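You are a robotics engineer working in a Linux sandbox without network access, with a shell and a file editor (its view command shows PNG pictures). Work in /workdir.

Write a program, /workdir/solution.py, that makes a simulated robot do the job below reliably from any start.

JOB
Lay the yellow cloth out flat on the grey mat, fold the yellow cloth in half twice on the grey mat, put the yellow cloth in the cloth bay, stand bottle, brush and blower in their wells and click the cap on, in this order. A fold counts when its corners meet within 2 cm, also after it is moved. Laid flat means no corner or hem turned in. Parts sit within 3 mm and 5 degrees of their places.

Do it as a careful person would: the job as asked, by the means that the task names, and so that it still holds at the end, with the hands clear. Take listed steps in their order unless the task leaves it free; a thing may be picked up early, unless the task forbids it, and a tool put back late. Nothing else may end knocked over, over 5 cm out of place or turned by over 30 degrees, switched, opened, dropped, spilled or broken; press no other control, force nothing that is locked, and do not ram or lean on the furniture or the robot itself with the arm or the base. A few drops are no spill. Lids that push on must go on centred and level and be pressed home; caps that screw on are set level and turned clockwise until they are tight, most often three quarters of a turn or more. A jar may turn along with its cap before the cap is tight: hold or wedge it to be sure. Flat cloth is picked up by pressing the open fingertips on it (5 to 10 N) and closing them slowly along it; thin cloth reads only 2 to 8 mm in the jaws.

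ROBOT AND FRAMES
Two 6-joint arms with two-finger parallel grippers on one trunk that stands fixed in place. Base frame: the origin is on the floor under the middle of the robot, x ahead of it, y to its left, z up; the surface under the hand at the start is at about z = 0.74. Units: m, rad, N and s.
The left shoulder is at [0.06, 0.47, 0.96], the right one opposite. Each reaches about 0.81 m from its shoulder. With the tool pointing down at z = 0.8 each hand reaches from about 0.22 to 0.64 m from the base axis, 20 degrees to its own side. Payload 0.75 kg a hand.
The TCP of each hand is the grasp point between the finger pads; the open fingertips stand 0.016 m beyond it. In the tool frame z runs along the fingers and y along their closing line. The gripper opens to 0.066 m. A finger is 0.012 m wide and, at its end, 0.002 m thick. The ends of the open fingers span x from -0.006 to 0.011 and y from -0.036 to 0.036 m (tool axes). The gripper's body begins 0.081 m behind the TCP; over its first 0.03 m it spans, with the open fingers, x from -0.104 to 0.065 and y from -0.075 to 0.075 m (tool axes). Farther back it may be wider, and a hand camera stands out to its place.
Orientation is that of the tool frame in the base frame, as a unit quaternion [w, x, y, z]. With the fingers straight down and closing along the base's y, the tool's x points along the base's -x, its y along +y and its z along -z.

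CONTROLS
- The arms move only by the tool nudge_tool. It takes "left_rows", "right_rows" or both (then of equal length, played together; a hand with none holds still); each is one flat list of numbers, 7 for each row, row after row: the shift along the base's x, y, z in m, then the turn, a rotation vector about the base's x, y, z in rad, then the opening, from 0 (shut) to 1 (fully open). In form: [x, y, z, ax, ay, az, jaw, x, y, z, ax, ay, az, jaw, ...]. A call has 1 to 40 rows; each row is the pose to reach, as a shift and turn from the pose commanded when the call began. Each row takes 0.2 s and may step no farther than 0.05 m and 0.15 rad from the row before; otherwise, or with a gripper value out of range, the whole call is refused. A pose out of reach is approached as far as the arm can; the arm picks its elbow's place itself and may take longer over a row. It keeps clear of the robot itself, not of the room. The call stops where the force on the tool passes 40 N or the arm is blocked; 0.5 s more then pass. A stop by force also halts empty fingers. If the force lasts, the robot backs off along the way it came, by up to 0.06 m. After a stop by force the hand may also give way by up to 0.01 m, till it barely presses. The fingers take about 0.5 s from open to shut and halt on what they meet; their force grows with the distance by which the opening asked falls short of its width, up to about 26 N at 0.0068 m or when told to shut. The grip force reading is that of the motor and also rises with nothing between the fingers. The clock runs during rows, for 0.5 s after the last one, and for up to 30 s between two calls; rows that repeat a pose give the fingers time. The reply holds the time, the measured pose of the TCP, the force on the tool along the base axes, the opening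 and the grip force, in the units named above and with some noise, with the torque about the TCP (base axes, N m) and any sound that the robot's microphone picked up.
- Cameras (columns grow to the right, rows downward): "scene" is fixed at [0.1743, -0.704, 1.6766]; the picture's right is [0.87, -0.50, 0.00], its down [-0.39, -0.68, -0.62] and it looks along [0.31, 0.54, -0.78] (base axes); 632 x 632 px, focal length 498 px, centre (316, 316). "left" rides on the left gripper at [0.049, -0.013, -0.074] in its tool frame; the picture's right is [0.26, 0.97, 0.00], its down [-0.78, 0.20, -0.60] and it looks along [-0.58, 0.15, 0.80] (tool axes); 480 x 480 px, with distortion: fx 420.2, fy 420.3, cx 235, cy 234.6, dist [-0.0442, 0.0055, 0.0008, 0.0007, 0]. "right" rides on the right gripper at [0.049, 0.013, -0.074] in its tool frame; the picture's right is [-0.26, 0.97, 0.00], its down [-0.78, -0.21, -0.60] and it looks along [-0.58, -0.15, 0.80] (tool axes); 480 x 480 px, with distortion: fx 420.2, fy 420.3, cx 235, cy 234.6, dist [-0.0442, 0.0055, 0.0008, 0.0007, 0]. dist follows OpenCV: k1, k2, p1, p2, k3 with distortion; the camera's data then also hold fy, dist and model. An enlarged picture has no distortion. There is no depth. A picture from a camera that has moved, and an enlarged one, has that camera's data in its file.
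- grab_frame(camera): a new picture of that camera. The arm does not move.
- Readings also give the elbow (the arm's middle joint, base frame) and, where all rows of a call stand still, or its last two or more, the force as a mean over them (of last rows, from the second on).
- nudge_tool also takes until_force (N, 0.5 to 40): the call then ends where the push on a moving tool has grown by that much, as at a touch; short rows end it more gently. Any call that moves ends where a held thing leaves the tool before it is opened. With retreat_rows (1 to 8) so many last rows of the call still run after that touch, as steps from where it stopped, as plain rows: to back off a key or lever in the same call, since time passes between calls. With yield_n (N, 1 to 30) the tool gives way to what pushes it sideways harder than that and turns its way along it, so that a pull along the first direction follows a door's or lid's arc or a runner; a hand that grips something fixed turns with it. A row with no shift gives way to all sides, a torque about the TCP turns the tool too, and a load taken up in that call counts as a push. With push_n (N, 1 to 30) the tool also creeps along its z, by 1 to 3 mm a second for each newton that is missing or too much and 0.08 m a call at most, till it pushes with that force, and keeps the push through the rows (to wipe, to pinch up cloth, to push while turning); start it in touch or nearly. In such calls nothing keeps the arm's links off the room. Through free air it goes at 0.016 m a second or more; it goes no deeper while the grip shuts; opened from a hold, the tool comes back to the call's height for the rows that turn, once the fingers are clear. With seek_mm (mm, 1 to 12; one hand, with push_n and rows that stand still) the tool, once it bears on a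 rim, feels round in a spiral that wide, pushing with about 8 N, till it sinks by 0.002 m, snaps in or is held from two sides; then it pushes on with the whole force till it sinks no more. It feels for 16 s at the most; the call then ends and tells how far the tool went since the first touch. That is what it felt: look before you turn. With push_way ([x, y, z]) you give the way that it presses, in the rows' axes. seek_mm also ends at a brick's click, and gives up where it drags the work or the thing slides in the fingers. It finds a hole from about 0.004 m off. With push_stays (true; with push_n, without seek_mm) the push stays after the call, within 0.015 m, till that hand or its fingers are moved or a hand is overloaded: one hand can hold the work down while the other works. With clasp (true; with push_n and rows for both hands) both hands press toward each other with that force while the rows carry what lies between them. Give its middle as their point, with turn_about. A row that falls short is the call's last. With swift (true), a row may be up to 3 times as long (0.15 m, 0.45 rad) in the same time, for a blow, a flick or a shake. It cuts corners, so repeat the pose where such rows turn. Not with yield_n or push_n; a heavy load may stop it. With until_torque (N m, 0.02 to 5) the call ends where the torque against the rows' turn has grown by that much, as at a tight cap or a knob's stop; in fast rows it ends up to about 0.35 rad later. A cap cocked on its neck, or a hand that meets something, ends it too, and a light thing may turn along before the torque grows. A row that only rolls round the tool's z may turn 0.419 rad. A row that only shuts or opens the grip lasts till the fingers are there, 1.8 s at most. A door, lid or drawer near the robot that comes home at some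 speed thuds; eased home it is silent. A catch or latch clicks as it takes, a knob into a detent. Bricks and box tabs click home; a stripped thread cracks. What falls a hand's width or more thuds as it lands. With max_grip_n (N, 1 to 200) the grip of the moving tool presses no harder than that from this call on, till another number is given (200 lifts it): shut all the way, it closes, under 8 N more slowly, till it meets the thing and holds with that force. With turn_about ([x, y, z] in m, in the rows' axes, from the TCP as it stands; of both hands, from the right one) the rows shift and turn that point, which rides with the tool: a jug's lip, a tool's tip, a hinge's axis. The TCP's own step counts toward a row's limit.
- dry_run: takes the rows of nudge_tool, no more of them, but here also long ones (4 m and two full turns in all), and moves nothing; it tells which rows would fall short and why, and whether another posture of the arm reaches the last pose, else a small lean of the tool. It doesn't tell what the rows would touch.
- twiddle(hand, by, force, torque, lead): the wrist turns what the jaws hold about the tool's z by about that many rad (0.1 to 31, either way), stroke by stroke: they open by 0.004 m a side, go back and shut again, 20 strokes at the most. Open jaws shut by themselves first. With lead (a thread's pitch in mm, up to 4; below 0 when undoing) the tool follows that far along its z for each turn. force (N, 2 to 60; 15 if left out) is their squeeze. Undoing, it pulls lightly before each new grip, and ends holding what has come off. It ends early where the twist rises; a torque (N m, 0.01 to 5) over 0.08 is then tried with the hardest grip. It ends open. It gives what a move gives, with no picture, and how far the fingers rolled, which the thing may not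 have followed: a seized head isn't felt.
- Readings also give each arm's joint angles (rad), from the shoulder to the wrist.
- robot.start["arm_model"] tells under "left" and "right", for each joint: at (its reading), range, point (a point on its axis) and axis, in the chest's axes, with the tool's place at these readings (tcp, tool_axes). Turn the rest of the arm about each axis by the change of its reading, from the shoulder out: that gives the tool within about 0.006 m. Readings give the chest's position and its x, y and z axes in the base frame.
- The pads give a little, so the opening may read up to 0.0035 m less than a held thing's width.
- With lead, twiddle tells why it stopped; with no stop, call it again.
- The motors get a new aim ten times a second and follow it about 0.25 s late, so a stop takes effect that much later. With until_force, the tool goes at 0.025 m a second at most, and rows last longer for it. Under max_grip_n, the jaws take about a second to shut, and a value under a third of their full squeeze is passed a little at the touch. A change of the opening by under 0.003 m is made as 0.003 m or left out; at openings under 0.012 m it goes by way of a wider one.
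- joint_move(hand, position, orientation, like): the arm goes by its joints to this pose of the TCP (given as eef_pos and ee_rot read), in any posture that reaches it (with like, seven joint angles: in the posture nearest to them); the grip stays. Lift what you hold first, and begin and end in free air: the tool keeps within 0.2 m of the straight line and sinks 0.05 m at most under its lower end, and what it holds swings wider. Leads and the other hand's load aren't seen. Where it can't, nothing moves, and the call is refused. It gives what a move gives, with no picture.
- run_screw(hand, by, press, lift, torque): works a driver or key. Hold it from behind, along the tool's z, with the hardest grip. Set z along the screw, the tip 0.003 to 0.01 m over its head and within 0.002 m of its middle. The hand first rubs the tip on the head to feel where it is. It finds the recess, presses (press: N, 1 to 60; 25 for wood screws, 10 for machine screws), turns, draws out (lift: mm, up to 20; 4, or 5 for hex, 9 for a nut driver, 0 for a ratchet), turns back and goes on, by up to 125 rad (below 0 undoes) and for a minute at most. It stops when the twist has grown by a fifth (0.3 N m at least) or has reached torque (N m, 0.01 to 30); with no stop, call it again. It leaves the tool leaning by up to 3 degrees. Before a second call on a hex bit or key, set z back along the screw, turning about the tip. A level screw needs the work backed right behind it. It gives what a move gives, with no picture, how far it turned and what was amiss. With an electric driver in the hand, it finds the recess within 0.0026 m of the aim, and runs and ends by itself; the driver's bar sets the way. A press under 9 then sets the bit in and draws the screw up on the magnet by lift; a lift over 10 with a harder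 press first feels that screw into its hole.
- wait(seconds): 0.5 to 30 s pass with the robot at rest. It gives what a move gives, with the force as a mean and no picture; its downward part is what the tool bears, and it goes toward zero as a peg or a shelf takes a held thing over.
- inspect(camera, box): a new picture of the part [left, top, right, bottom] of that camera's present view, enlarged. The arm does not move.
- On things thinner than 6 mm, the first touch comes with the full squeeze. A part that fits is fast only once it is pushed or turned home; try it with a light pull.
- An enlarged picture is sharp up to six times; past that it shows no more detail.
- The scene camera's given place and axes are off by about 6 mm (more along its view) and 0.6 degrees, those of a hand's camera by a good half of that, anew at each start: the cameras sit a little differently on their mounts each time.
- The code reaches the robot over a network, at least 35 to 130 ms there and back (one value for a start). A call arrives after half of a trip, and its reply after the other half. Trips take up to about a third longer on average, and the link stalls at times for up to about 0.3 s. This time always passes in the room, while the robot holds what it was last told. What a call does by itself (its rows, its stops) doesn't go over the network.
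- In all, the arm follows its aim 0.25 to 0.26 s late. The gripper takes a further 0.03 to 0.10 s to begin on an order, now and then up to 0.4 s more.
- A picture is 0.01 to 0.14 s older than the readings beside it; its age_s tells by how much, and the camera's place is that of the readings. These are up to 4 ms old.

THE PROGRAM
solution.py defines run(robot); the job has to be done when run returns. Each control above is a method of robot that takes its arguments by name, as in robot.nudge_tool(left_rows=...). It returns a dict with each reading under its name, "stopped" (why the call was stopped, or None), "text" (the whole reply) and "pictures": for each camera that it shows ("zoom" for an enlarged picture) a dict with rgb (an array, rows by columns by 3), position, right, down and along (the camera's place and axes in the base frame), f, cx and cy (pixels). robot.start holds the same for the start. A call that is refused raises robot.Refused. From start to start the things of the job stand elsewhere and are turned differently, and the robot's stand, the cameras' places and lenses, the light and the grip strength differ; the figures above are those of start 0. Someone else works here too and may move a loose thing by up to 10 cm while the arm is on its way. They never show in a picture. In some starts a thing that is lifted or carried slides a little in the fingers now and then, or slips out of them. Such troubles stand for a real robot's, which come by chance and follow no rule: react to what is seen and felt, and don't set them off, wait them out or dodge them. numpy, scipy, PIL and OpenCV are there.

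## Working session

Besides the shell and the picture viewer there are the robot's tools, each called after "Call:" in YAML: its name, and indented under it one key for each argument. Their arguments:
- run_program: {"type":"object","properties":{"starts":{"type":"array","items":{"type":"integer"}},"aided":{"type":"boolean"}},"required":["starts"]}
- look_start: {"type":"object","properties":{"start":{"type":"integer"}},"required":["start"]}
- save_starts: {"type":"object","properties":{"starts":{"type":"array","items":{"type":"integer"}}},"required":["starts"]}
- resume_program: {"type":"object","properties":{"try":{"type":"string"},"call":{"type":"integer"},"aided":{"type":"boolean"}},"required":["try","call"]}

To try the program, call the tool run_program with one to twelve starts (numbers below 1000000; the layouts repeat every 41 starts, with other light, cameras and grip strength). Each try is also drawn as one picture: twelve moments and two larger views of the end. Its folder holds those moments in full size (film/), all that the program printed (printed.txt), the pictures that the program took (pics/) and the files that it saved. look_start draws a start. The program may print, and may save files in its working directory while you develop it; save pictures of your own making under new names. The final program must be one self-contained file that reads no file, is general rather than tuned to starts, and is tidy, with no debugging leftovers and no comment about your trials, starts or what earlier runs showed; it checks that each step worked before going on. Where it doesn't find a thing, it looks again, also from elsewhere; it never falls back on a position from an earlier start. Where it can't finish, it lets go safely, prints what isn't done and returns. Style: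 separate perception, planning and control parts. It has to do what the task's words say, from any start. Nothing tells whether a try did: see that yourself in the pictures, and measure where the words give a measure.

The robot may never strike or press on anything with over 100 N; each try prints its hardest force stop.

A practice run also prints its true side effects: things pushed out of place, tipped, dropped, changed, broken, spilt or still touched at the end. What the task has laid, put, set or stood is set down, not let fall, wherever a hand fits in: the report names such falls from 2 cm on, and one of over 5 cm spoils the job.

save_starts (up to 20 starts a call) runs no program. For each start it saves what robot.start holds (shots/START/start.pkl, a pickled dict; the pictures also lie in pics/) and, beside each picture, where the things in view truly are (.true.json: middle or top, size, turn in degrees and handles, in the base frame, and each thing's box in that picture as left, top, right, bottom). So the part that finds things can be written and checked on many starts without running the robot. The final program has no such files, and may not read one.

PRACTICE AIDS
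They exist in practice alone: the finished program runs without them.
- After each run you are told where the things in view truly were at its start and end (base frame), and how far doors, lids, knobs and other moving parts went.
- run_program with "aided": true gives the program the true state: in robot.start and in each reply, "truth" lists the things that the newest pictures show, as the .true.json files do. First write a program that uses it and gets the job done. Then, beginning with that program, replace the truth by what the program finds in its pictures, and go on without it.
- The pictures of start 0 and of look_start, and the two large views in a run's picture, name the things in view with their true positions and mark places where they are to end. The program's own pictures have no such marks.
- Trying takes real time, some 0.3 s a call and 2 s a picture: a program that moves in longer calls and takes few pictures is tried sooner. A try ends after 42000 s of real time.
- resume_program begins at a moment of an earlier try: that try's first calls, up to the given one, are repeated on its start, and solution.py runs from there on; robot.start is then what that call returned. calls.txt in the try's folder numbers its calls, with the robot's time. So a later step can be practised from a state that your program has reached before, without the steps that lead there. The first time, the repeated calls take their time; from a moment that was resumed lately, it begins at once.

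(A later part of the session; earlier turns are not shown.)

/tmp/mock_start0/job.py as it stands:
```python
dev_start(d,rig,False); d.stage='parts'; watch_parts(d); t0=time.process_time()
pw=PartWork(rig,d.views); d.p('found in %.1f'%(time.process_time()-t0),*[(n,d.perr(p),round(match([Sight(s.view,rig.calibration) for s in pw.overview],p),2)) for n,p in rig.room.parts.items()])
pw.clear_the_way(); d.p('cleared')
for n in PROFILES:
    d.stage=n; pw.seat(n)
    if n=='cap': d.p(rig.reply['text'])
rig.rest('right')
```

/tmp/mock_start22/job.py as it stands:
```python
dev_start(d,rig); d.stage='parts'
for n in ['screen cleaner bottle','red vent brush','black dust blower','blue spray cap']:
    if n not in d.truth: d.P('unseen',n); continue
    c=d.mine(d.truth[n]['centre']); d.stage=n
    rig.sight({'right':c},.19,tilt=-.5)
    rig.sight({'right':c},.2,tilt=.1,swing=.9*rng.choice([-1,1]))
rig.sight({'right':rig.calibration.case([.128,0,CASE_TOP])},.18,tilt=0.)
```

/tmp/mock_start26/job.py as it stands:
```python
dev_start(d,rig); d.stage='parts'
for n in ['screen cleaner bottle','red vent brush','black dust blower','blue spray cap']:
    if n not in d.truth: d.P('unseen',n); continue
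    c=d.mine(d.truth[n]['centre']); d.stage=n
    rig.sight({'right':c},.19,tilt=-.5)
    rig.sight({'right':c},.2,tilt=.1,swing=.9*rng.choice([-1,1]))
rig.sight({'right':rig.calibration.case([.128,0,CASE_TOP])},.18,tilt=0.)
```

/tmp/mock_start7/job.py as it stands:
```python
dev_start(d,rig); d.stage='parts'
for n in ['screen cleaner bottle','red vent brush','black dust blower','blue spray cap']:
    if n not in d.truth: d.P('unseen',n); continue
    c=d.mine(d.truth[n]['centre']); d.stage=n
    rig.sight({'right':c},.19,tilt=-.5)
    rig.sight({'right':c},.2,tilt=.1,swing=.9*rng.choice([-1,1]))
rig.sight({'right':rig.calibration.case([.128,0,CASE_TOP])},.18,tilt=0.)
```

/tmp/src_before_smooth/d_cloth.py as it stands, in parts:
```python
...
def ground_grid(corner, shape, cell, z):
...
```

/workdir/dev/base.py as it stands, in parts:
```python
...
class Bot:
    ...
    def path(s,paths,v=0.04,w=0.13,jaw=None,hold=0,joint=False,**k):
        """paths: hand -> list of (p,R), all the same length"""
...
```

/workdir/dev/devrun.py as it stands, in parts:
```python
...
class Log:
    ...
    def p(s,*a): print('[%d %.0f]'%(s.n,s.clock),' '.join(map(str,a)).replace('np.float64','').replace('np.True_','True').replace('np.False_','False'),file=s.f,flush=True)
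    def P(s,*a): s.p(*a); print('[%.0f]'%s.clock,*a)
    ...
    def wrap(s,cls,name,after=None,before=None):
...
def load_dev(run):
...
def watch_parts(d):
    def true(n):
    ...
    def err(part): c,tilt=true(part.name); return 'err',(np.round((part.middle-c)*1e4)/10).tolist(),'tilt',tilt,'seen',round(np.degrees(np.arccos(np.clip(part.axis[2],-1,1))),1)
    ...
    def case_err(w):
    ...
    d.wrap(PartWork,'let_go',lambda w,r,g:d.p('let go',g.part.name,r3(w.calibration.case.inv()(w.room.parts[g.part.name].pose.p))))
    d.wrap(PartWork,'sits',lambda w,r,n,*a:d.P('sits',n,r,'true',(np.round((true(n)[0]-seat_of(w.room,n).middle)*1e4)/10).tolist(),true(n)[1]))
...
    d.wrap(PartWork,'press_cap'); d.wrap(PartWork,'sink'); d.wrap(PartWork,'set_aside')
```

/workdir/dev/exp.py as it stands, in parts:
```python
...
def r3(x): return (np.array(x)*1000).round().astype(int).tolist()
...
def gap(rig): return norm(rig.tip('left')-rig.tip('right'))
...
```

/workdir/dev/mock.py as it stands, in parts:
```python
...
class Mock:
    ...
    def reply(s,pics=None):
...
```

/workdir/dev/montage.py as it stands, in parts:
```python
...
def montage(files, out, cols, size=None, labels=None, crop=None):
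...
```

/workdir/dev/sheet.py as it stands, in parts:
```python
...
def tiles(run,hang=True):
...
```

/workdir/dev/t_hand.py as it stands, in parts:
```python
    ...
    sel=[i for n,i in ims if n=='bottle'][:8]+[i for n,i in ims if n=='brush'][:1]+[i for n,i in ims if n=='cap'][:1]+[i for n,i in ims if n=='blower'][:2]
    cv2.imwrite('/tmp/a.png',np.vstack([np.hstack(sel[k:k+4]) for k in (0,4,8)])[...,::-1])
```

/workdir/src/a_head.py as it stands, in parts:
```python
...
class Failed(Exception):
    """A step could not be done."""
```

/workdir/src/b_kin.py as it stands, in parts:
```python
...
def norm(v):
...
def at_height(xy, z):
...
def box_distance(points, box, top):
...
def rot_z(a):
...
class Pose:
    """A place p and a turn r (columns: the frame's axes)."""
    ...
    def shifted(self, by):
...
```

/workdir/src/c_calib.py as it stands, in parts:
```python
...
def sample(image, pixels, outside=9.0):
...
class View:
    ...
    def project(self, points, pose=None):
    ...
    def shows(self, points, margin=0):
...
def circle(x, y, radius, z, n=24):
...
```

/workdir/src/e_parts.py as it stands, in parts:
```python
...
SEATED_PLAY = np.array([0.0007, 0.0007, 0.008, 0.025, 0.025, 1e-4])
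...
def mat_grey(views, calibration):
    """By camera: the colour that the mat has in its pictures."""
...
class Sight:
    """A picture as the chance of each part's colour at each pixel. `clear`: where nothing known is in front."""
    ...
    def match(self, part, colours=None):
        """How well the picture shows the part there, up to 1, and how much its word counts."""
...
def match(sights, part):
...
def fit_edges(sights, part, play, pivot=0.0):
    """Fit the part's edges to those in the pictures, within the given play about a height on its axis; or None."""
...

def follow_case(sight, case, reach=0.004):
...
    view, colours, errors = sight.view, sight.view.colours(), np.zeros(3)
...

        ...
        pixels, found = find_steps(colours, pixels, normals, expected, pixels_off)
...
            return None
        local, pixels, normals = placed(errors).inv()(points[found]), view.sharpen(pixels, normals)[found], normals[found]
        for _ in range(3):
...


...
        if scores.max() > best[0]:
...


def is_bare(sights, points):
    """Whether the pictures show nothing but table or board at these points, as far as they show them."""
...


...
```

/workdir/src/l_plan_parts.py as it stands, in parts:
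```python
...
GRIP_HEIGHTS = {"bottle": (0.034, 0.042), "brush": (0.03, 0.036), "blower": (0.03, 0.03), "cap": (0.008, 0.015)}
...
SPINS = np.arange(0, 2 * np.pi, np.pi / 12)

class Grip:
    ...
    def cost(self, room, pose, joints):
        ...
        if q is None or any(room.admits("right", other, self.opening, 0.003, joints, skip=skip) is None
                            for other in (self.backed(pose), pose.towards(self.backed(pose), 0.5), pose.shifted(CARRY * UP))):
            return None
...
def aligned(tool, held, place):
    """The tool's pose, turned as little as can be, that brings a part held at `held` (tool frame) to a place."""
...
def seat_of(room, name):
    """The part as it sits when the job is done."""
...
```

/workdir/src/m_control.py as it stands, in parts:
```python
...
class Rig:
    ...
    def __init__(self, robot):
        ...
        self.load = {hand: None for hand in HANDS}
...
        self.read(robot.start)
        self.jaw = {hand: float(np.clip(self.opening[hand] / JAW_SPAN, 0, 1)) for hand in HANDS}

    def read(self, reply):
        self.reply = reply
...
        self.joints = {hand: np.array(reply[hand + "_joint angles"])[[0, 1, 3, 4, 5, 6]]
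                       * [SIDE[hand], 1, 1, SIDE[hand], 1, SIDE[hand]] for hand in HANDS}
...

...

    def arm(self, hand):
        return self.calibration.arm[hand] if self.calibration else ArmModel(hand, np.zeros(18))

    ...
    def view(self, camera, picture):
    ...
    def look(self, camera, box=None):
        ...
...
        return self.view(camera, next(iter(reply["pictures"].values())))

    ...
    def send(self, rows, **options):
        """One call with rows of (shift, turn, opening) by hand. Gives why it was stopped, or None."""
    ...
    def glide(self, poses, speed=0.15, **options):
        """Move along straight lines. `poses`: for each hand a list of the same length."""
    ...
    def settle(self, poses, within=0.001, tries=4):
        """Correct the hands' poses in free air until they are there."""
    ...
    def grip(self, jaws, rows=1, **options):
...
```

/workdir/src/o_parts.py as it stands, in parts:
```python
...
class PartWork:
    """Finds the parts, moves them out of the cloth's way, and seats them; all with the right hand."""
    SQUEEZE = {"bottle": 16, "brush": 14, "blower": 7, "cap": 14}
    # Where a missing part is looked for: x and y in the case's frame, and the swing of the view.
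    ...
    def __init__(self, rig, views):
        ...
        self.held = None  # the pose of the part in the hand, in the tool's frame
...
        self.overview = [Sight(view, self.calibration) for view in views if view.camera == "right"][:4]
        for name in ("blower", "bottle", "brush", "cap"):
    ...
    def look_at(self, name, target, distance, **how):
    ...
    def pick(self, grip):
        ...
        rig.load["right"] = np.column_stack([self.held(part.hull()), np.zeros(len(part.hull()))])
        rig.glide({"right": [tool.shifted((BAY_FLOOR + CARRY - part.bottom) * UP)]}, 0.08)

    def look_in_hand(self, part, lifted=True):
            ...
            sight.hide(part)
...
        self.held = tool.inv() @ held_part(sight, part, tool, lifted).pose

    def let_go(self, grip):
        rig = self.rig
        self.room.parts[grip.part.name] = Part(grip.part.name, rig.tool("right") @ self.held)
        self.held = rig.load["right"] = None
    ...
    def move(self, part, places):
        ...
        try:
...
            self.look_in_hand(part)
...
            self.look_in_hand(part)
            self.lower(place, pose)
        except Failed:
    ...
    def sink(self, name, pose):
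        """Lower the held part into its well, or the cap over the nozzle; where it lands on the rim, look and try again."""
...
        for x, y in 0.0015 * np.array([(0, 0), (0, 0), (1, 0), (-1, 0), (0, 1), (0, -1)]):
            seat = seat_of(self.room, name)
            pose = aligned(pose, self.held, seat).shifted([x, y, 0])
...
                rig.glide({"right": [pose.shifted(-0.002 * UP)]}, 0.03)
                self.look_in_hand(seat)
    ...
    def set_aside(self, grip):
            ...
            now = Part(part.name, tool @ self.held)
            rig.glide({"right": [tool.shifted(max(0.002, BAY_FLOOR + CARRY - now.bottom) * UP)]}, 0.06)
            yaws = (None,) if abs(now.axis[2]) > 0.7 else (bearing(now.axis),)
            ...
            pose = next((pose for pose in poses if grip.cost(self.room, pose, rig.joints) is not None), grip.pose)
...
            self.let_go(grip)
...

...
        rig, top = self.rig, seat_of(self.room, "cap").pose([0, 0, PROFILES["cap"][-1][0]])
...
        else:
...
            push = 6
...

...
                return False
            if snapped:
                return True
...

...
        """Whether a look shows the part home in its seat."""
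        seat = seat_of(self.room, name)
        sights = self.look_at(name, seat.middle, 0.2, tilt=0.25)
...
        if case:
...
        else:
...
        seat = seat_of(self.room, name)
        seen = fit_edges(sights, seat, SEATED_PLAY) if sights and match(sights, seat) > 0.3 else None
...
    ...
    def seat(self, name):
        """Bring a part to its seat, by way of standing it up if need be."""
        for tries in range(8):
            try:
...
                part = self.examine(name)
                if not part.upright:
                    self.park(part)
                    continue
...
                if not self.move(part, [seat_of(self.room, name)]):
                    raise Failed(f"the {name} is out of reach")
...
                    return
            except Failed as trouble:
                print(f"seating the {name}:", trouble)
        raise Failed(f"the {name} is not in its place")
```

```bash
cd /workdir; grep -c light_excess src/e_parts.py; python - <<'E'
def sub(path, *pairs):
    s=open(path).read()
    for a,b in pairs:
        assert s.count(a)==1,(path,a,s.count(a)); s=s.replace(a,b)
    open(path,'w').write(s)
sub('/workdir/src/m_control.py',
('''        self.read(robot.start)
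''','''        self.sounds = []
        self.read(robot.start)
'''),
('''        self.reply = reply
''','''        self.reply = reply
        self.listen(reply)
'''),
('''    def arm(self, hand):
''','''    def listen(self, reply):
        if reply.get("heard"):
            self.sounds.append(str(reply["heard"]))

    def arm(self, hand):
'''),
('''        return self.view(camera, next(iter''','''        self.listen(reply)
        return self.view(camera, next(iter'''))
sub('/workdir/src/l_plan_parts.py',
('''SINK = 0.024  # how far a part goes into its well, and the cap over the nozzle
LIFT = SINK + 0.014
''','''# How far over its seat a part meets the rim of its well, and the cap the bottle's collar.
RIM_HEIGHTS = {"bottle": 0.024, "brush": 0.024, "blower": 0.024, "cap": 0.012}
LIFT = 0.038  # from where a part is let down
CARRY = 0.072  # how high it travels: clear of the case even if it slides down in the fingers
'''),
('pose.shifted(LIFT * UP))):','pose.shifted(CARRY * UP))):'))
sub('/workdir/src/e_parts.py',
('''    """The case is loose: its frame as the edges of its block and wells now show it."""''','''    """The case is loose: its frame as the edges of its block and wells now show it; None if they are not there."""'''),
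('''        if found.sum() < 15:
            return case
''','''        if found.sum() < max(15, 0.3 * shown.sum()):
            return None
'''),
('''        found &= (weights == 1) & (sample(sight.clear.astype(np.uint8), pixels, 0) > 0)
''','''        shown = (weights == 1) & (sample(sight.clear.astype(np.uint8), pixels, 0) > 0)
        found &= shown
'''),
('''def is_bare(''','''def locate_case(sight, case):
    """The case's frame wherever around `case` the picture shows the light block in its dark rim; or None."""
    cell, corner = 0.003, np.array([-0.07, -0.3])
    pixels = sight.view.project(case(ground_grid(corner, (130, 200), cell, CASE_TOP)))
    red, blue, light = sample(sight.colours, pixels).transpose(2, 0, 1)
    block = ((np.hypot(red, blue) < 0.1) & (light > 0)) - 0.3
    block *= sample(sight.clear.astype(np.uint8), pixels, 0)
    local, best = ground_grid(-cell * np.array([33, 42]), (67, 85), cell, CASE_TOP), (0.3, None)
    for yaw in np.radians(np.arange(-36, 37, 3)):
        points = (local @ rot_z(yaw) + [0.128, 0, 0]).reshape(-1, 3)
        off_block = box_distance(points, BLOCK_BOX, 1.0)
        in_well = np.min([norm(points[:, :2] - [x, y]) - radius for x, y, radius in WELLS.values()], 0) < 0
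        pattern = np.where(in_well, -1.0, np.where(off_block <= 0, 1.0, -1.0 * (off_block < 0.012))).reshape(local.shape[:2])
        scores = cv2.matchTemplate(block.astype(np.float32), pattern.astype(np.float32), cv2.TM_CCORR) / (pattern > 0).sum()
        if scores.max() > best[0]:
            middle = corner + cell * (np.array(np.unravel_index(scores.argmax(), scores.shape)) + [33, 42])
            best = (scores.max(), case @ Pose(at_height(middle, 0.0), rot_z(yaw)) @ Pose([-0.128, 0, 0], np.eye(3)))
    return best[1] and follow_case(sight, best[1], 0.008)


def is_bare('''))
sub('/workdir/src/o_parts.py',
('''(BAY_FLOOR + LIFT - part.bottom) * UP)]}, 0.07)''','''(BAY_FLOOR + CARRY - part.bottom) * UP)]}, 0.08)'''),
('''            self.room.pushed_case = follow_case(sight, self.room.case)
''','''            self.room.pushed_case = follow_case(sight, self.room.case) or self.room.case
'''),
('''            self.go_over(aligned(pose, self.held, place).shifted(LIFT * UP), speed=0.15)
            self.look_in_hand(part)
''','''            self.go_over(aligned(pose, self.held, place).shifted(CARRY * UP), speed=0.15)
            self.look_in_hand(part)
            rig.glide({"right": [aligned(pose, self.held, place).shifted(LIFT * UP)]}, 0.08)
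            self.look_in_hand(part)
'''),
('''        rig = self.rig
        for x, y in 0.0015''','''        rig, rim = self.rig, RIM_HEIGHTS[name]
        for x, y in 0.0015'''),
('''            rig.glide({"right": [pose.shifted((SINK + 0.007) * UP)]}, 0.04)
            rig.settle({"right": pose.shifted((SINK + 0.004) * UP)}, 0.0006, 3)
            rig.glide({"right": [pose.shifted((SINK - 0.009) * UP)]}, 0.02)
            if rig.tool("right").p[2] < pose.p[2] + SINK - 0.005:
''','''            rig.glide({"right": [pose.shifted((rim + 0.007) * UP)]}, 0.04)
            rig.settle({"right": pose.shifted((rim + 0.004) * UP)}, 0.0006, 3)
            rig.glide({"right": [pose.shifted((rim - 0.009) * UP)]}, 0.02)
            if rig.tool("right").p[2] < pose.p[2] + rim - 0.005:
'''),
('''max(0.002, BAY_FLOOR + LIFT - now.bottom)''','''max(0.002, BAY_FLOOR + CARRY - now.bottom)'''),
('''            self.go_over(pose.shifted(LIFT * UP), speed=0.15)
            rig.glide({"right": [pose.shifted(-0.002 * UP)]}, 0.04)''','''            self.go_over(pose.shifted(CARRY * UP), speed=0.15)
            rig.glide({"right": [pose.shifted(-0.002 * UP)]}, 0.05)'''),
('''    def press_cap(self):
        """Press the cap home with the shut fingertips."""
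        rig, top = self.rig, seat_of(self.room, "cap").pose([0, 0, PROFILES["cap"][-1][0]])
        tool = rig.tool("right")
        pose = Pose(top - tool.r @ TIP, tool.r)
        rig.glide({"right": [pose.shifted(0.015 * UP)]}, 0.06, jaws={"right": 0.0}, hold=3)
        rig.settle({"right": pose.shifted(0.009 * UP)}, 0.001, 2)
        rig.glide({"right": [pose.shifted(0.002 * UP)]}, 0.02)
        rig.grip({"right": 0.0}, 12, push_n=25, push_way=[0, 0, -1])
        rig.glide({"right": [pose.shifted(0.025 * UP)]}, 0.06)

    def sits(self, name):
        """Whether a look shows the part home in its seat."""
        seat = seat_of(self.room, name)
        sights = self.look_at(name, seat.middle, 0.2, tilt=0.25)
        for sight in sights:
            self.room.pushed_case = follow_case(sight, self.room.case, 0.008)
        seat = seat_of(self.room, name)
        seen = fit_edges(sights, seat, SEATED_PLAY) if sights and match(sights, seat) > 0.3 else None
        self.seen = seen
        return seen is not None and norm(seen.middle - seat.middle) < 0.004

    def find_case(self):
        self.room.pushed_case, self.room.bay_filled = self.room.case, True
        for sight in self.look_at(None, self.room.case([0.128, 0, CASE_TOP]), 0.3, tilt=0.0):
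            self.room.pushed_case = follow_case(sight, self.room.case, 0.02)
''','''    def press_cap(self, turn, push):
        """Press on the cap with the shut fingertips. Gives whether it was heard to snap home."""
        rig, top = self.rig, seat_of(self.room, "cap").pose([0, 0, PROFILES["cap"][-1][0]])
        pose = Pose(top - turn @ TIP, turn)
        if rig.tool("right").gap(pose)[0] > 0.05:
            self.go_over(pose.shifted(0.04 * UP), jaws={"right": 0.0})
        else:
            rig.glide({"right": [pose.shifted(0.03 * UP)]}, 0.08)
        rig.glide({"right": [pose.shifted(0.02 * UP)]}, 0.04, jaws={"right": 0.0}, hold=2)
        rig.settle({"right": pose.shifted(0.012 * UP)}, 0.001, 3)
        rig.glide({"right": [pose.shifted(0.001 * UP)]}, 0.02)
        if rig.tool("right").p[2] > pose.p[2] + 0.0055:  # it sits cocked, and a light touch may right it
            push = 6
        rig.grip({"right": 0.0}, 12, push_n=push, push_way=[0, 0, -1])
        rig.send({"right": [(height * UP, LEVEL, 0.0) for height in np.linspace(0.012, 0.03 + push / 1000, 5)]})
        return any("snap" in sound for sound in rig.sounds[self.heard_before:])

    def click_cap(self):
        """Press the cap until it snaps. Gives whether it is then seen on the bottle."""
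        turn = self.rig.tool("right").r
        for push in (25, 30, 30, 30):
            snapped = self.press_cap(turn, push)
            if not self.sits("cap", 0.004 if snapped else 0.012):
                return False
            if snapped:
                return True
        print("the cap was not heard to click")
        return self.sits("cap")

    def sits(self, name, within=0.004):
        """Whether a look shows the part home in its seat."""
        seat = seat_of(self.room, name)
        sights = self.look_at(name, seat.middle, 0.2, tilt=0.25)
        case = sights and follow_case(sights[0], self.room.case, 0.008)
        if case:
            self.room.pushed_case = case
        else:
            self.find_case()
        seat = seat_of(self.room, name)
        seen = fit_edges(sights, seat, SEATED_PLAY) if sights and match(sights, seat) > 0.3 else None
        return seen is not None and norm(seen.middle - seat.middle) < within

    def find_case(self):
        """Measure where the case is now; the parts in its wells go with it."""
        room = self.room
        last = room.pushed_case = room.case
        for distance, y, swing in ((0.3, 0.0, 0.0), (0.4, 0.0, -0.4), (0.4, 0.12, 0.0), (0.4, -0.12, 0.0)):
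            for sight in self.look_at(None, last([0.128, y, CASE_TOP]), distance, tilt=0.0, swing=swing):
                case = follow_case(sight, last, 0.01) or locate_case(sight, last)
                if case:
                    room.pushed_case = case
                    room.parts.update({name: seat_of(room, name) for name in self.seated})
                    return
        raise Failed("the case is not to be seen")
'''),
('''        for _ in range(8):
            try:
                part = self.examine(name)
                if not part.upright:''','''        for tries in range(8):
            try:
                if tries > 1:
                    self.find_case()
                part = self.examine(name)
                if not part.upright:'''),
('''                if not self.move(part, [seat_of(self.room, name)]):
                    raise Failed(f"the {name} is out of reach")
                if name == "cap":
                    self.press_cap()
                if self.sits(name):
                    return
''','''                self.heard_before = len(self.rig.sounds)
                if not self.move(part, [seat_of(self.room, name)]):
                    raise Failed(f"the {name} is out of reach")
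                if self.click_cap() if name == "cap" else self.sits(name):
                    self.seated.append(name)
                    return
'''),
('''        self.overview = [Sight''','''        self.seated = []
        self.heard_before = 0  # how many sounds had been heard before a part was last taken
        self.overview = [Sight'''),
('''"blower": 7, "cap": 10}''','''"blower": 7, "cap": 14}'''))
sub('/workdir/dev/devrun.py',
("lambda w,r,n:d.P('sits',n,r,'true',(np.round((true(n)[0]-seat_of(w.room,n).middle)*1e4)/10).tolist(),true(n)[1],*(err(w.seen) if w.seen else ())))",
 "lambda w,r,n,*a:d.P('sits',n,r,'true',(np.round((true(n)[0]-seat_of(w.room,n).middle)*1e4)/10).tolist(),true(n)[1]))\n    d.wrap(PartWork,'find_case',lambda w,r:d.p('case',case_err(w)))"))
E
cat > /tmp/t3.py <<'E'
import sys; sys.path.insert(0,'/workdir/dev')
from devrun import *
rng=np.random.default_rng(0)
for s in (40,1,5,12,14,18,22,24,26,29,31,34):
    D=load_dev(f'046_start{s}'); cal=D['cal']; cal.grey=mat_grey([e['v'] for e in D['L'][:14]],cal); row=[]; none=0; n=0
    for e in D['L'][13:]:
        v=e['v']
        if v.camera!='right' or not v.shows(cal.case([.128,0,CASE_TOP]),60): continue
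        S=Sight(v,cal); true=D['mine'](e['truth']['cloth bay']['top']); f=follow_case(S,cal.case,.008); n+=1; none+=f is None
        if f is not None and norm((f.p-true)[:2])>.003: row.append(('BAD',e['n'],r3(f.p-true)[:2]))
        if v.opening['right']>.06 and len(row)<6:
            off=cal.case@Pose(np.r_[rng.uniform(-.06,.06,2),0],rot_z(rng.uniform(-.2,.2))) if s!=40 else cal.case
            g=locate_case(S,off); w=follow_case(S,off,.01) if s!=40 else None
            row.append((None if g is None else r3(norm((g.p-true)[:2])),)+(('wrongfollow',r3(off.p-cal.case.p)[:2],r3(w.p-true)[:2]) if w else ()))
    print(s,'none',none,'of',n,row)
E
python /tmp/t3.py
```

```text
2
40 none 43 of 45 [(0,), (None,), (None,), (None,), (None,), (None,)]
1 none 6 of 12 [(0,), (0,), (0,), (0,), (0,)]
5 none 2 of 11 [(0,), (0,), (0,), (1,), (0,)]
12 none 1 of 11 [(0,), (None,), (None,), (0,)]
14 none 3 of 8 [(0,), (0,), (0,), (1,)]
18 none 3 of 12 [(0,), (0,), (0,), (0,), (1,)]
22 none 5 of 12 [(0,), (0, 'wrongfollow', [-7, 55], [0, 51]), (0,), (0,), (0,)]
24 none 1 of 9 [(1,), (0,), (0,), (1,)]
26 none 3 of 14 [(0,), (0,), (0,), (1,), (0,)]
29 none 4 of 11 [(0,), (0,), (1,), (None,), (None,)]
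31 none 2 of 12 [(0,), (0,), (1,), (1,), (1,)]
34 none 1 of 9 [(1,), ('BAD', 71, [-1, -3]), (1,), (1,), ('BAD', 138, [-2, 2]), (1,)]
```

```bash
cd /workdir; cat > /tmp/t4.py <<'E'
import sys; sys.path.insert(0,'/workdir/dev')
from devrun import *
src=open('/workdir/src/e_parts.py').read(); f=src[src.index('def follow_case'):src.index('def locate_case')].replace('if found.sum() < max(15, 0.3 * shown.sum()):','ST.append((int(found.sum()),int(shown.sum())))\n        if found.sum() < 15:')
ST=[]; exec(f); ims=[]
for s in (40,1,22,29):
    D=load_dev(f'046_start{s}'); cal=D['cal']; cal.grey=mat_grey([e['v'] for e in D['L'][:14]],cal); row=[]
    for e in D['L'][13:]:
        v=e['v']
        if v.camera!='right' or not v.shows(cal.case([.128,0,CASE_TOP]),60): continue
        S=Sight(v,cal); ST.clear(); follow_case(S,cal.case,.008); row.append((e['stage'][:2],v.opening['right']>.06,ST[0],ST[-1]))
        if s in(40,29) and v.opening['right']>.06 and sum(r[1] for r in row) in (2,4) : ims.append(cv2.resize(v.rgb,(300,300)))
    print(s,str(row[:13]).replace('True','o').replace('False','h').replace(' ',''))
cv2.imwrite('/tmp/a.png',np.hstack(ims)[...,::-1])
E
python /tmp/t4.py
```

```text
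40 [('pa',h,(30,59),(26,56)),('pa',o,(108,140),(124,136)),('bo',h,(0,63),(0,63)),('bo',h,(0,67),(0,67)),('bo',h,(0,66),(0,66)),('bo',h,(0,65),(0,65)),('bo',h,(0,65),(0,65)),('bo',h,(0,70),(0,70)),('bo',h,(1,66),(1,66)),('bo',h,(2,60),(2,60)),('bo',h,(1,59),(1,59)),('bo',h,(1,59),(1,59)),('bo',h,(0,58),(0,58))]
1 [('pa',h,(5,5),(5,5)),('pa',o,(130,143),(140,142)),('bo',h,(16,53),(16,54)),('bo',h,(6,42),(6,42)),('bo',o,(77,105),(77,104)),('br',h,(11,45),(11,45)),('br',h,(3,36),(3,36)),('br',o,(73,126),(67,123)),('bl',o,(56,108),(49,105)),('ca',h,(40,96),(36,89)),('ca',h,(20,82),(18,74)),('ca',o,(56,139),(52,135))]
22 [('pa',h,(120,123),(120,123)),('pa',o,(122,138),(123,134)),('bo',h,(21,60),(19,61)),('bo',h,(12,50),(12,50)),('bo',o,(72,101),(71,100)),('br',h,(14,44),(14,44)),('br',h,(7,35),(7,35)),('br',o,(75,121),(72,120)),('bl',o,(64,119),(58,105)),('ca',h,(25,89),(23,92)),('ca',h,(13,63),(13,63)),('ca',o,(60,125),(57,120))]
29 [('pa',o,(118,139),(132,139)),('bo',h,(53,84),(52,75)),('bo',o,(89,118),(89,113)),('br',h,(18,50),(20,53)),('br',h,(9,39),(9,39)),('br',o,(83,130),(78,125)),('bl',o,(71,124),(64,116)),('ca',h,(0,7),(0,7)),('ca',h,(23,85),(22,86)),('ca',h,(31,77),(25,80)),('ca',o,(64,141),(62,138))]
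```

View /tmp/a.png

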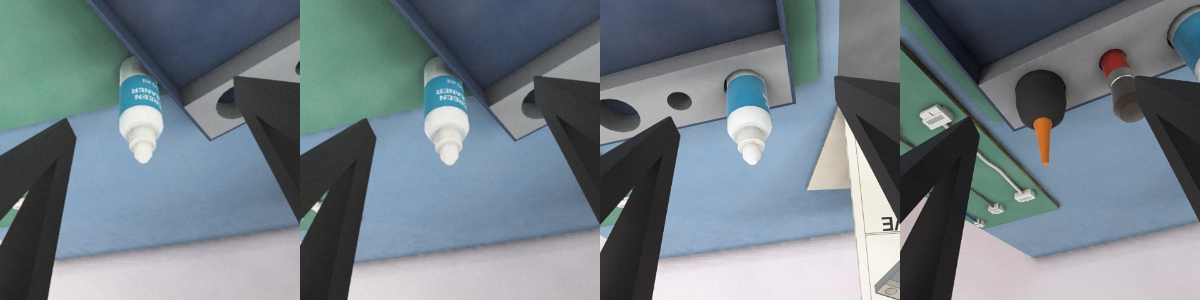

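```bash
cd /workdir; cat > dev/sub.py <<'E'
def sub(path, *pairs):
    path=path if path.startswith('/') else '/workdir/'+path
    s=open(path).read()
    for a,b in pairs:
        assert s.count(a)==1,(path,a,s.count(a)); s=s.replace(a,b)
    open(path,'w').write(s)
def cut(path,a,b,new):
    """replace from the start of a up to (not including) b"""
    path='/workdir/'+path; s=open(path).read(); i=s.index(a); j=s.index(b,i) if b else len(s); open(path,'w').write(s[:i]+new+s[j:])
E
cd dev; python - <<'E'
from sub import *
sub('src/o_parts.py',('follow_case(sight, last, 0.01) or locate_case(sight, last)','locate_case(sight, last) or follow_case(sight, last, 0.01)'),
('''        for tries in range(8):
            try:
                if tries > 1:
                    self.find_case()
''','''        troubled = False
        for _ in range(8):
            try:
                if troubled:
                    self.find_case()
'''),
('''                print(f"seating the {name}:", trouble)
''','''                print(f"seating the {name}:", trouble)
                troubled = True
'''))
E
cd ..; cat dev/sheet.py | cut -c1-250; cat dev/job029.py | cut -c1-250; for r in runs/029_*; do echo $r $(grep -E "outline area|shifted|variant|smooth" $r/log.txt | sed -E 's/.*outline area ([0-9.]+) \(\[.*\]\], ([^)]*)\).*/\1(\2)/; s/.*shifted.*/SH/; s/.*variant.*flip.: 1.*/LAYf/; s/.*variant.*flip.: 0.*/LAY/; s/.*variant.*/x/; s/.*smooth.*/sm/' | tr '\n' ' ' | sed 's/(False)//g;s/(True)/*/g' | cut -c1-260); done
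```

```text
"""python sheet.py RUN out [filter]: top views at each outline event, and hang pictures"""
import sys; sys.path.insert(0,'/workdir/dev')
from devrun import *
def topimg(views,cal,c,half=.24,cell=.0012):
    n=int(2*half/cell); g=ground_grid(c[:2]-half,(n,n),cell,TABLE+.002)[::-1,::-1]
    img=np.zeros((n,n,3),np.uint8); done=np.zeros((n,n),bool)
    for v in sorted(views,key=lambda v:norm(v.pose.p[:2]-c[:2])):
        px=v.project(g); ok=v.shows(g,2)&(sample(robot_mask(v,cal.arm).astype(np.float32),px)<.01)&~done
        img[ok]=sample(v.rgb,px,0)[ok]; done|=ok
    to=lambda p:(int((c[1]+half-p[1])/cell),int((c[0]+half-p[0])/cell))
    return img,to
def tiles(run,hang=True):
    D=load_dev(run); cal=D['cal']; out=[]; ev={e['n']:e for e in D['events'] if e['kind']=='outline'}; L=D['L']
    for i,e in enumerate(L):
        if e['v'].camera=='scene':
            if hang: out.append((e['v'].rgb,f"{e['n']} scene"))
        elif e['n'] in ev:
            E=ev[e['n']]; vs=[e['v']]; j=i-1
            while j>=0 and L[j]['v'].camera!='scene' and np.allclose(L[j]['truth']['yellow cloth']['own_corners'],e['truth']['yellow cloth']['own_corners'],atol=.002) and len(vs)<5: vs.append(L[j]['v']); j-=1
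            img,to=topimg(vs,cal,E['centre'])
            for k,c in enumerate(E['C']): cv2.circle(img,to(c),5,(255,0,0),1); cv2.putText(img,str(k),tuple(np.add(to(c),6)),0,.45,(255,0,0),1)
            for t in E['tips']:
                T=Tip(*t)
                if T.score>.2: cv2.line(img,to(T.point),to(T.point+.03*T.score*T.out),(0,255,0),1)
            out.append((img,f"{e['n']} {E['stage']} {E['open']}"))
    return out
if __name__=='__main__':
    T=sum([tiles(r,'nohang' not in sys.argv) for r in sys.argv[1].split(',')],[])
    montage([t[0] for t in T],sys.argv[2],int(sys.argv[3]) if len(sys.argv)>3 else 4,400,[t[1] for t in T])
begin()
k=[2,3,7,10,11,13,16,19,24,32,36,37].index(seed) if seed in [2,3,7,10,11,13,16,19,24,32,36,37] else 0
w.wipe_push=[3.,1.5,5.][k%3]
w.v2.update(rotate=k%2,jaw=(1.,1.),rows=[4,12][k//2%2],push=[8,12][k//4%2],keep=1-.5*(k%2))
d.P('cfg',w.wipe_push,w.v2)
class TimeUp(Exception): pass
o0=w.outline
def lim(*a,**kw):
    o=o0(*a,**kw); w.last=o
    if d.stage=='spread':
        d.zoom(o.centre,.26)
        if d.clock>(400 if o.area>.9*CLOTH_SIDE**2 else 460): raise TimeUp
    return o
w.outline=lim; d.stage='spread'
try: o=w.spread(); d.P('FLAT',d.cloth()[1],rel())
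except (TimeUp,Failed) as e: o=w.last; d.P('timeup',d.cloth()[1],rel())
if o.area>.88*CLOTH_SIDE**2:
    o=f1(o); o=f2(o); o=st(o)
runs/029_start10 0.20(0.22) 0.40(0.4) x 0.37(0.4) LAYf 0.25(0.27) LAYf 0.60(0.61) LAYf 0.85(0.85) sm 0.84(0.83) LAY 0.77(0.77) SH 0.88(0.86) sm 0.86(0.86)
runs/029_start11 0.22(0.22) 0.44(0.44) x 0.41(0.44) x 0.53(0.52) LAY 0.87(0.86) SH 0.97(0.96) sm 0.95(0.94) SH 0.97(0.96) 0.53(0.53)
runs/029_start13 0.21(0.23) 0.33(0.32) x 0.32(0.32) LAY 0.79(0.77) SH 0.95(0.92) sm 0.90(0.88) sm 0.92(0.91) SH 0.98(0.95) 0.55(0.53) 0.30(0.25) 0.29(0.29)
runs/029_start16 0.20(0.21) 0.30(0.32) x 0.29(0.32) x 0.57(0.59) LAYf 0.85(0.84) SH 0.91(0.9) sm 0.95(0.93) SH 0.97(0.95) sm 0.93(0.92) LAYf 0.91(0.89) sm 0.92(0.91) 0.51(0.5) 0.26(0.27) 0.33(0.34)
runs/029_start19 0.21(0.22) 0.26(0.26) 0.31(0.27) 0.26(0.27) LAYf 0.48(0.49) 0.32(0.35) x 0.47(0.47) x 0.52(0.53) 0.45(0.47) x 0.54(0.55) x 0.54(0.55) x 0.55(0.56) x 0.55(0.56)
runs/029_start2 0.23(0.24) 0.30(0.3) 0.41(0.35) 0.44(0.4) 0.46(0.44) 0.48(0.41) 0.46(0.44) 0.47(0.43) 0.47(0.46) 0.39(0.36) 0.45(0.42) 0.43(0.4) LAY 0.71(0.7) 0.70(0.7) 0.69(0.69) 0.46(0.46)
runs/029_start24 0.19(0.22) 0.44(0.44) x 0.44(0.44) LAY 0.74(0.74) 0.70(0.69) LAY 0.74(0.74) SH 0.92(0.9) sm 0.87(0.85) SH 0.91(0.89) sm 0.92(0.91) LAY 0.96(0.95) sm 0.93(0.92) 0.53(0.5) 0.28(0.28) 0.27(0.27)
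runs/029_start3 0.25(0.24) 0.32(0.3) 0.35(0.31) LAY 0.61(0.59) LAY 0.81(0.8) SH 0.92(0.91) sm 0.92(0.91) SH 0.94(0.92) sm 0.90(0.88) LAYf 0.97(0.95) sm 0.93(0.92) 0.55(0.53)
runs/029_start32 0.19(0.22) 0.27(0.29) x 0.27(0.29) x 0.48(0.5) LAYf 0.75(0.74) SH 0.75(0.73) sm 0.64(0.64) LAYf 0.92(0.92) SH 0.98(0.98) sm 0.96(0.95) 0.54(0.53) 0.27(0.27) 0.27(0.27)
runs/029_start36 0.20(0.22) 0.30(0.29) 0.36(0.3) 0.41(0.41) LAYf 0.73(0.74) SH 0.82(0.81) sm 0.85(0.84) SH 0.89(0.88) sm 0.82(0.81) LAYf 0.85(0.84) sm 0.94(0.92) 0.49(0.48)
runs/029_start37 0.18(0.21) 0.31(0.28) 0.38(0.4) LAY 0.58(0.56) LAY 0.67(0.67) 0.66(0.65) LAYf 0.74(0.74) SH 0.75(0.74) sm 0.66(0.67) LAYf 0.94(0.92) 0.52(0.51) 0.28(0.28) 0.28(0.28)
runs/029_start7 0.28(0.28) 0.49(0.48) 0.54(0.48) x 0.53(0.51) LAY 0.65(0.65) LAY 0.71(0.71) SH 0.87(0.86) sm 0.90(0.89) SH 0.92(0.92) sm 0.93(0.92) 0.52(0.52) 0.27(0.27) 0.27(0.28)
```

```bash
cd /workdir; cat > /tmp/t5.py <<'E'
import sys,re; sys.path.insert(0,'/workdir/dev')
from sheet import *
T=[]
for s in (10,11,13,16,24,3,32,36,7):
    log=open(f'/workdir/runs/029_start{s}/log.txt').read().split('\n'); sh=[i for i,l in enumerate(log) if 'shifted' in l][0 if s!=32 else 1]
    ns=[int(l[1:].split()[0]) for l in ([l for l in log[:sh] if 'outline area' in l][-1],[l for l in log[sh:] if 'outline area' in l][0])]
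    t=[x for x in tiles(f'029_start{s}',False) if int(x[1].split()[0]) in ns]; T+=[(x[0][20:380,20:380],f'{s} '+x[1]) for x in t]
montage([t[0] for t in T],'/tmp/a.png',6,270,[t[1] for t in T])
E
python /tmp/t5.py
```

```text
(no output)
```

View /tmp/a.png

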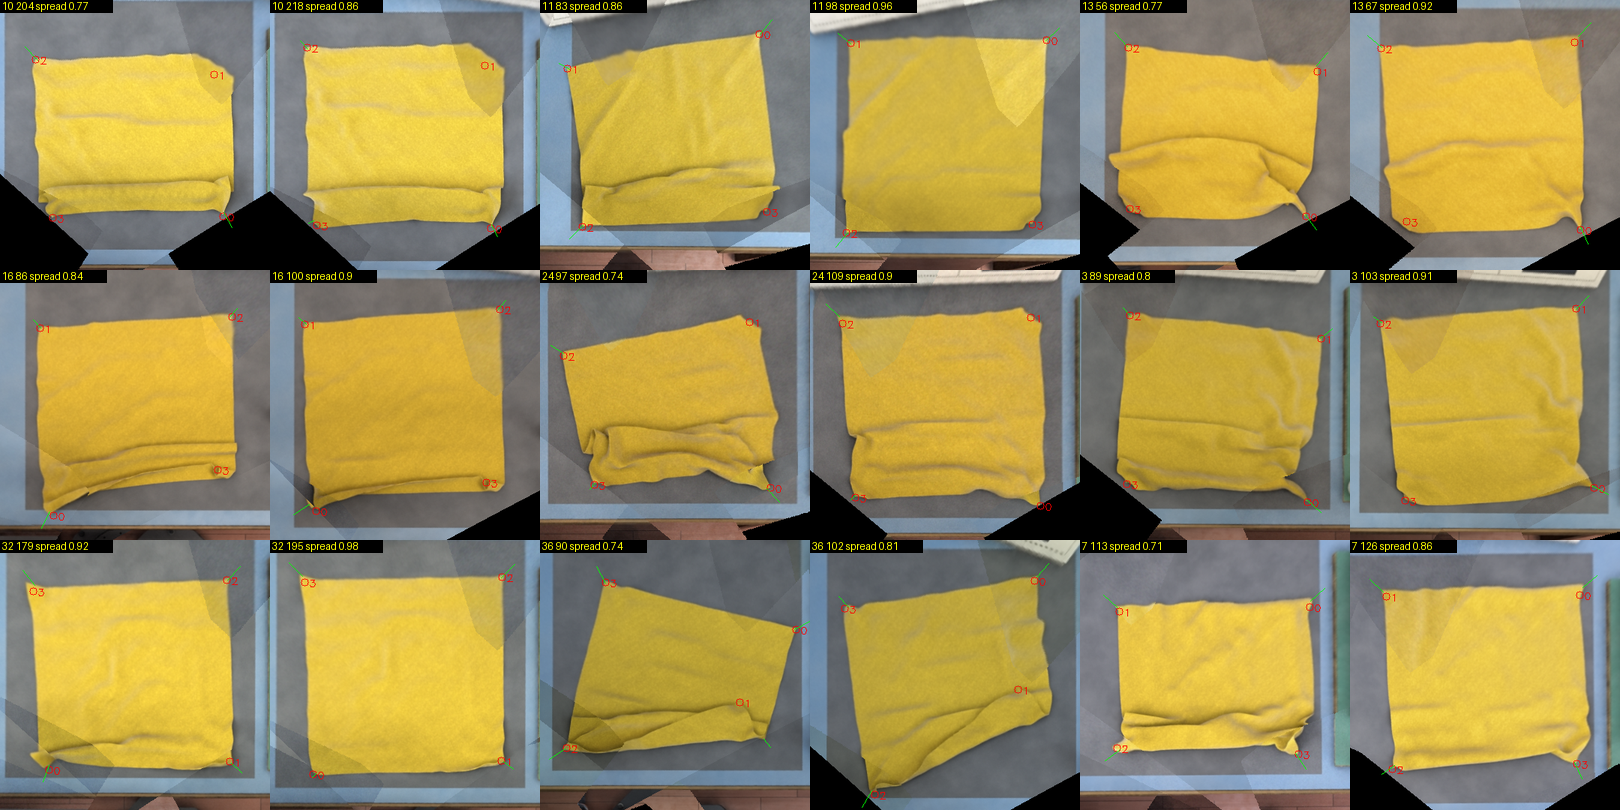

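```bash
cd /workdir; grep -l -iE "fullness|lay" runs/*/job.py | sed 's/runs\///; s/\/job.py//' | tr '\n' ' '; echo; grep -hE "fullness|lay\(|lay_|def lay" runs/0{0,1}*/job.py | sort | uniq -c | sort -rn | head -14 | cut -c1-260; python - <<'E'
import re,glob,ast,numpy as np
for r in sorted(glob.glob('/workdir/runs/029_*')):
    L=open(r+'/log.txt').read().split('\n'); row=[]
    for i,l in enumerate(L):
        if ' hang ' in l and any('variant' in x and 'flip' in x for x in L[i:i+5]):
            g=lambda l: np.array(ast.literal_eval(re.search(r'\(\[\[.*\]\]',l).group(0)[1:]))
            H=g(l); E=g([x for x in L[i:i+4] if 'released' in x][0]); lo=np.argsort(H[:,2])[:2]; hi=np.argsort(H[:,2])[2:]
            row.append((int(H[lo,2].mean()-740),int(H[lo,0].mean()-H[hi,0].mean()),int(H[lo,0].mean()-E[lo,0].mean()),int(E[lo,0].mean()-E[hi,0].mean())))
    print(r[-7:],'(hem z, hem dx, slip, length)',row)
E
```

```text
028_start2 
start10 (hem z, hem dx, slip, length) [(172, -33, 233, 46), (76, 6, 156, 168), (44, 3, 82, 245), (66, 17, 90, 240)]
start11 (hem z, hem dx, slip, length) [(49, 23, 84, 269)]
start13 (hem z, hem dx, slip, length) [(67, 28, 106, 245)]
start16 (hem z, hem dx, slip, length) [(51, 23, 103, 272), (25, -6, 62, 293)]
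start19 (hem z, hem dx, slip, length) [(148, -21, 202, 92)]
_start2 (hem z, hem dx, slip, length) []
start24 (hem z, hem dx, slip, length) [(66, 10, 97, 241), (74, 24, 127, 235), (29, 16, 50, 294)]
_start3 (hem z, hem dx, slip, length) [(93, 6, 150, 166), (68, 3, 72, 265), (28, -4, 44, 291)]
start32 (hem z, hem dx, slip, length) [(61, -25, 122, 162), (25, 0, 70, 288)]
start36 (hem z, hem dx, slip, length) [(68, -9, 120, 190), (25, -12, 64, 250)]
start37 (hem z, hem dx, slip, length) [(85, -15, 135, 170), (65, 28, 153, 171), (26, 7, 47, 287)]
_start7 (hem z, hem dx, slip, length) [(99, -5, 128, 196), (103, 26, 139, 227)]grep: runs/00*/job.py: No such file or directory
grep: runs/01*/job.py: No such file or directory
```

```bash
cd /workdir; cat > /tmp/t6.py <<'E'
import sys,re; sys.path.insert(0,'/workdir/dev')
from devrun import *
T=[]
for s,ks in ((10,(2,3)),(11,(0,)),(13,(0,)),(24,(0,1,2)),(7,(0,1)),(3,(1,2)),(16,(1,))):
    log=open(f'/workdir/runs/029_start{s}/log.txt').read().split('\n'); ns=[int(l[1:].split()[0]) for i,l in enumerate(log) if ' hang ' in l and any('variant' in x and 'flip' in x for x in log[i:i+5])]
    D=load_dev(f'029_start{s}')
    for k in ks:
        e=[e for e in D['L'] if e['n']==ns[k]+1][0]; im=e['v'].rgb.copy(); C=D['mine'](e['truth']['yellow cloth']['own_corners'])
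        for p in e['v'].project(C): cv2.circle(im,tuple(int(x) for x in p),7,(255,0,0),2)
        h=im.shape[0]; T.append((im[h//8:-h//8,h//8:-h//8],f'{s} {r3(np.sort(C[:,2])-TABLE)}'))
montage([t[0] for t in T],'/tmp/a.png',6,260,[t[1] for t in T])
E
python /tmp/t6.py; grep -E " hang | pinched|variant" runs/029_start24/log.txt | cut -c1-250 | sed -n 5,13p
```

```text
[53 95] variant {'flip': 0.0, 'span': 0.261, 'l': 1.0, 'r': 0.0}
[67 113] pinched {'l': (2, 5, [600, 45, 745], 0.0016), 'r': (1, 5, [518, -222, 742], 0.0022)} ([[340, -238, 744], [517, -225, 746], [600, 46, 741], [316, 55, 746]], 0.75)
[86 144] pinched {'l': (3, 21, [340, 37, 742], 0.0028), 'r': (0, 10, [354, -221, 740], 0.0026)} ([[351, -230, 741], [442, -134, 751], [606, 47, 747], [327, 54, 747]], 0.64)
[88 151] hang {'l': (3, 26, [657, 50, 1056], 0.0018), 'r': (0, 9, [660, -207, 1053], 0.002)} ([[655, -214, 1050], [673, -196, 804], [684, 98, 824], [654, 56, 1030]], 0.1)
[92 161] variant {'flip': 0.0, 'span': 0.261, 'l': 0.0, 'r': 0.0}
[204 331] pinched {'l': (3, 8, [300, 32, 742], 0.0024), 'r': (0, 6, [353, -244, 742], 0.0074)} ([[352, -249, 745], [630, -202, 748], [585, 88, 747], [299, 34, 750]], 0.92)
[206 338] hang {'l': (3, 7, [656, 62, 1054], 0.0022), 'r': (0, 5, [656, -222, 1058], 0.002)} ([[657, -226, 1059], [671, -214, 764], [669, 89, 774], [651, 67, 1057]], 0.11)
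[210 346] variant {'flip': 0.0, 'span': 0.287, 'l': 1.0, 'r': 1.0}
[276 452] pinched {'l': (2, 128, [451, 61, 743], 0.0022), 'r': (1, 126, [490, -215, 742], 0.0088)} ([[342, -257, 741], [615, -207, 748], [573, 97, 747], [297, 52, 746]], 0.88)
```

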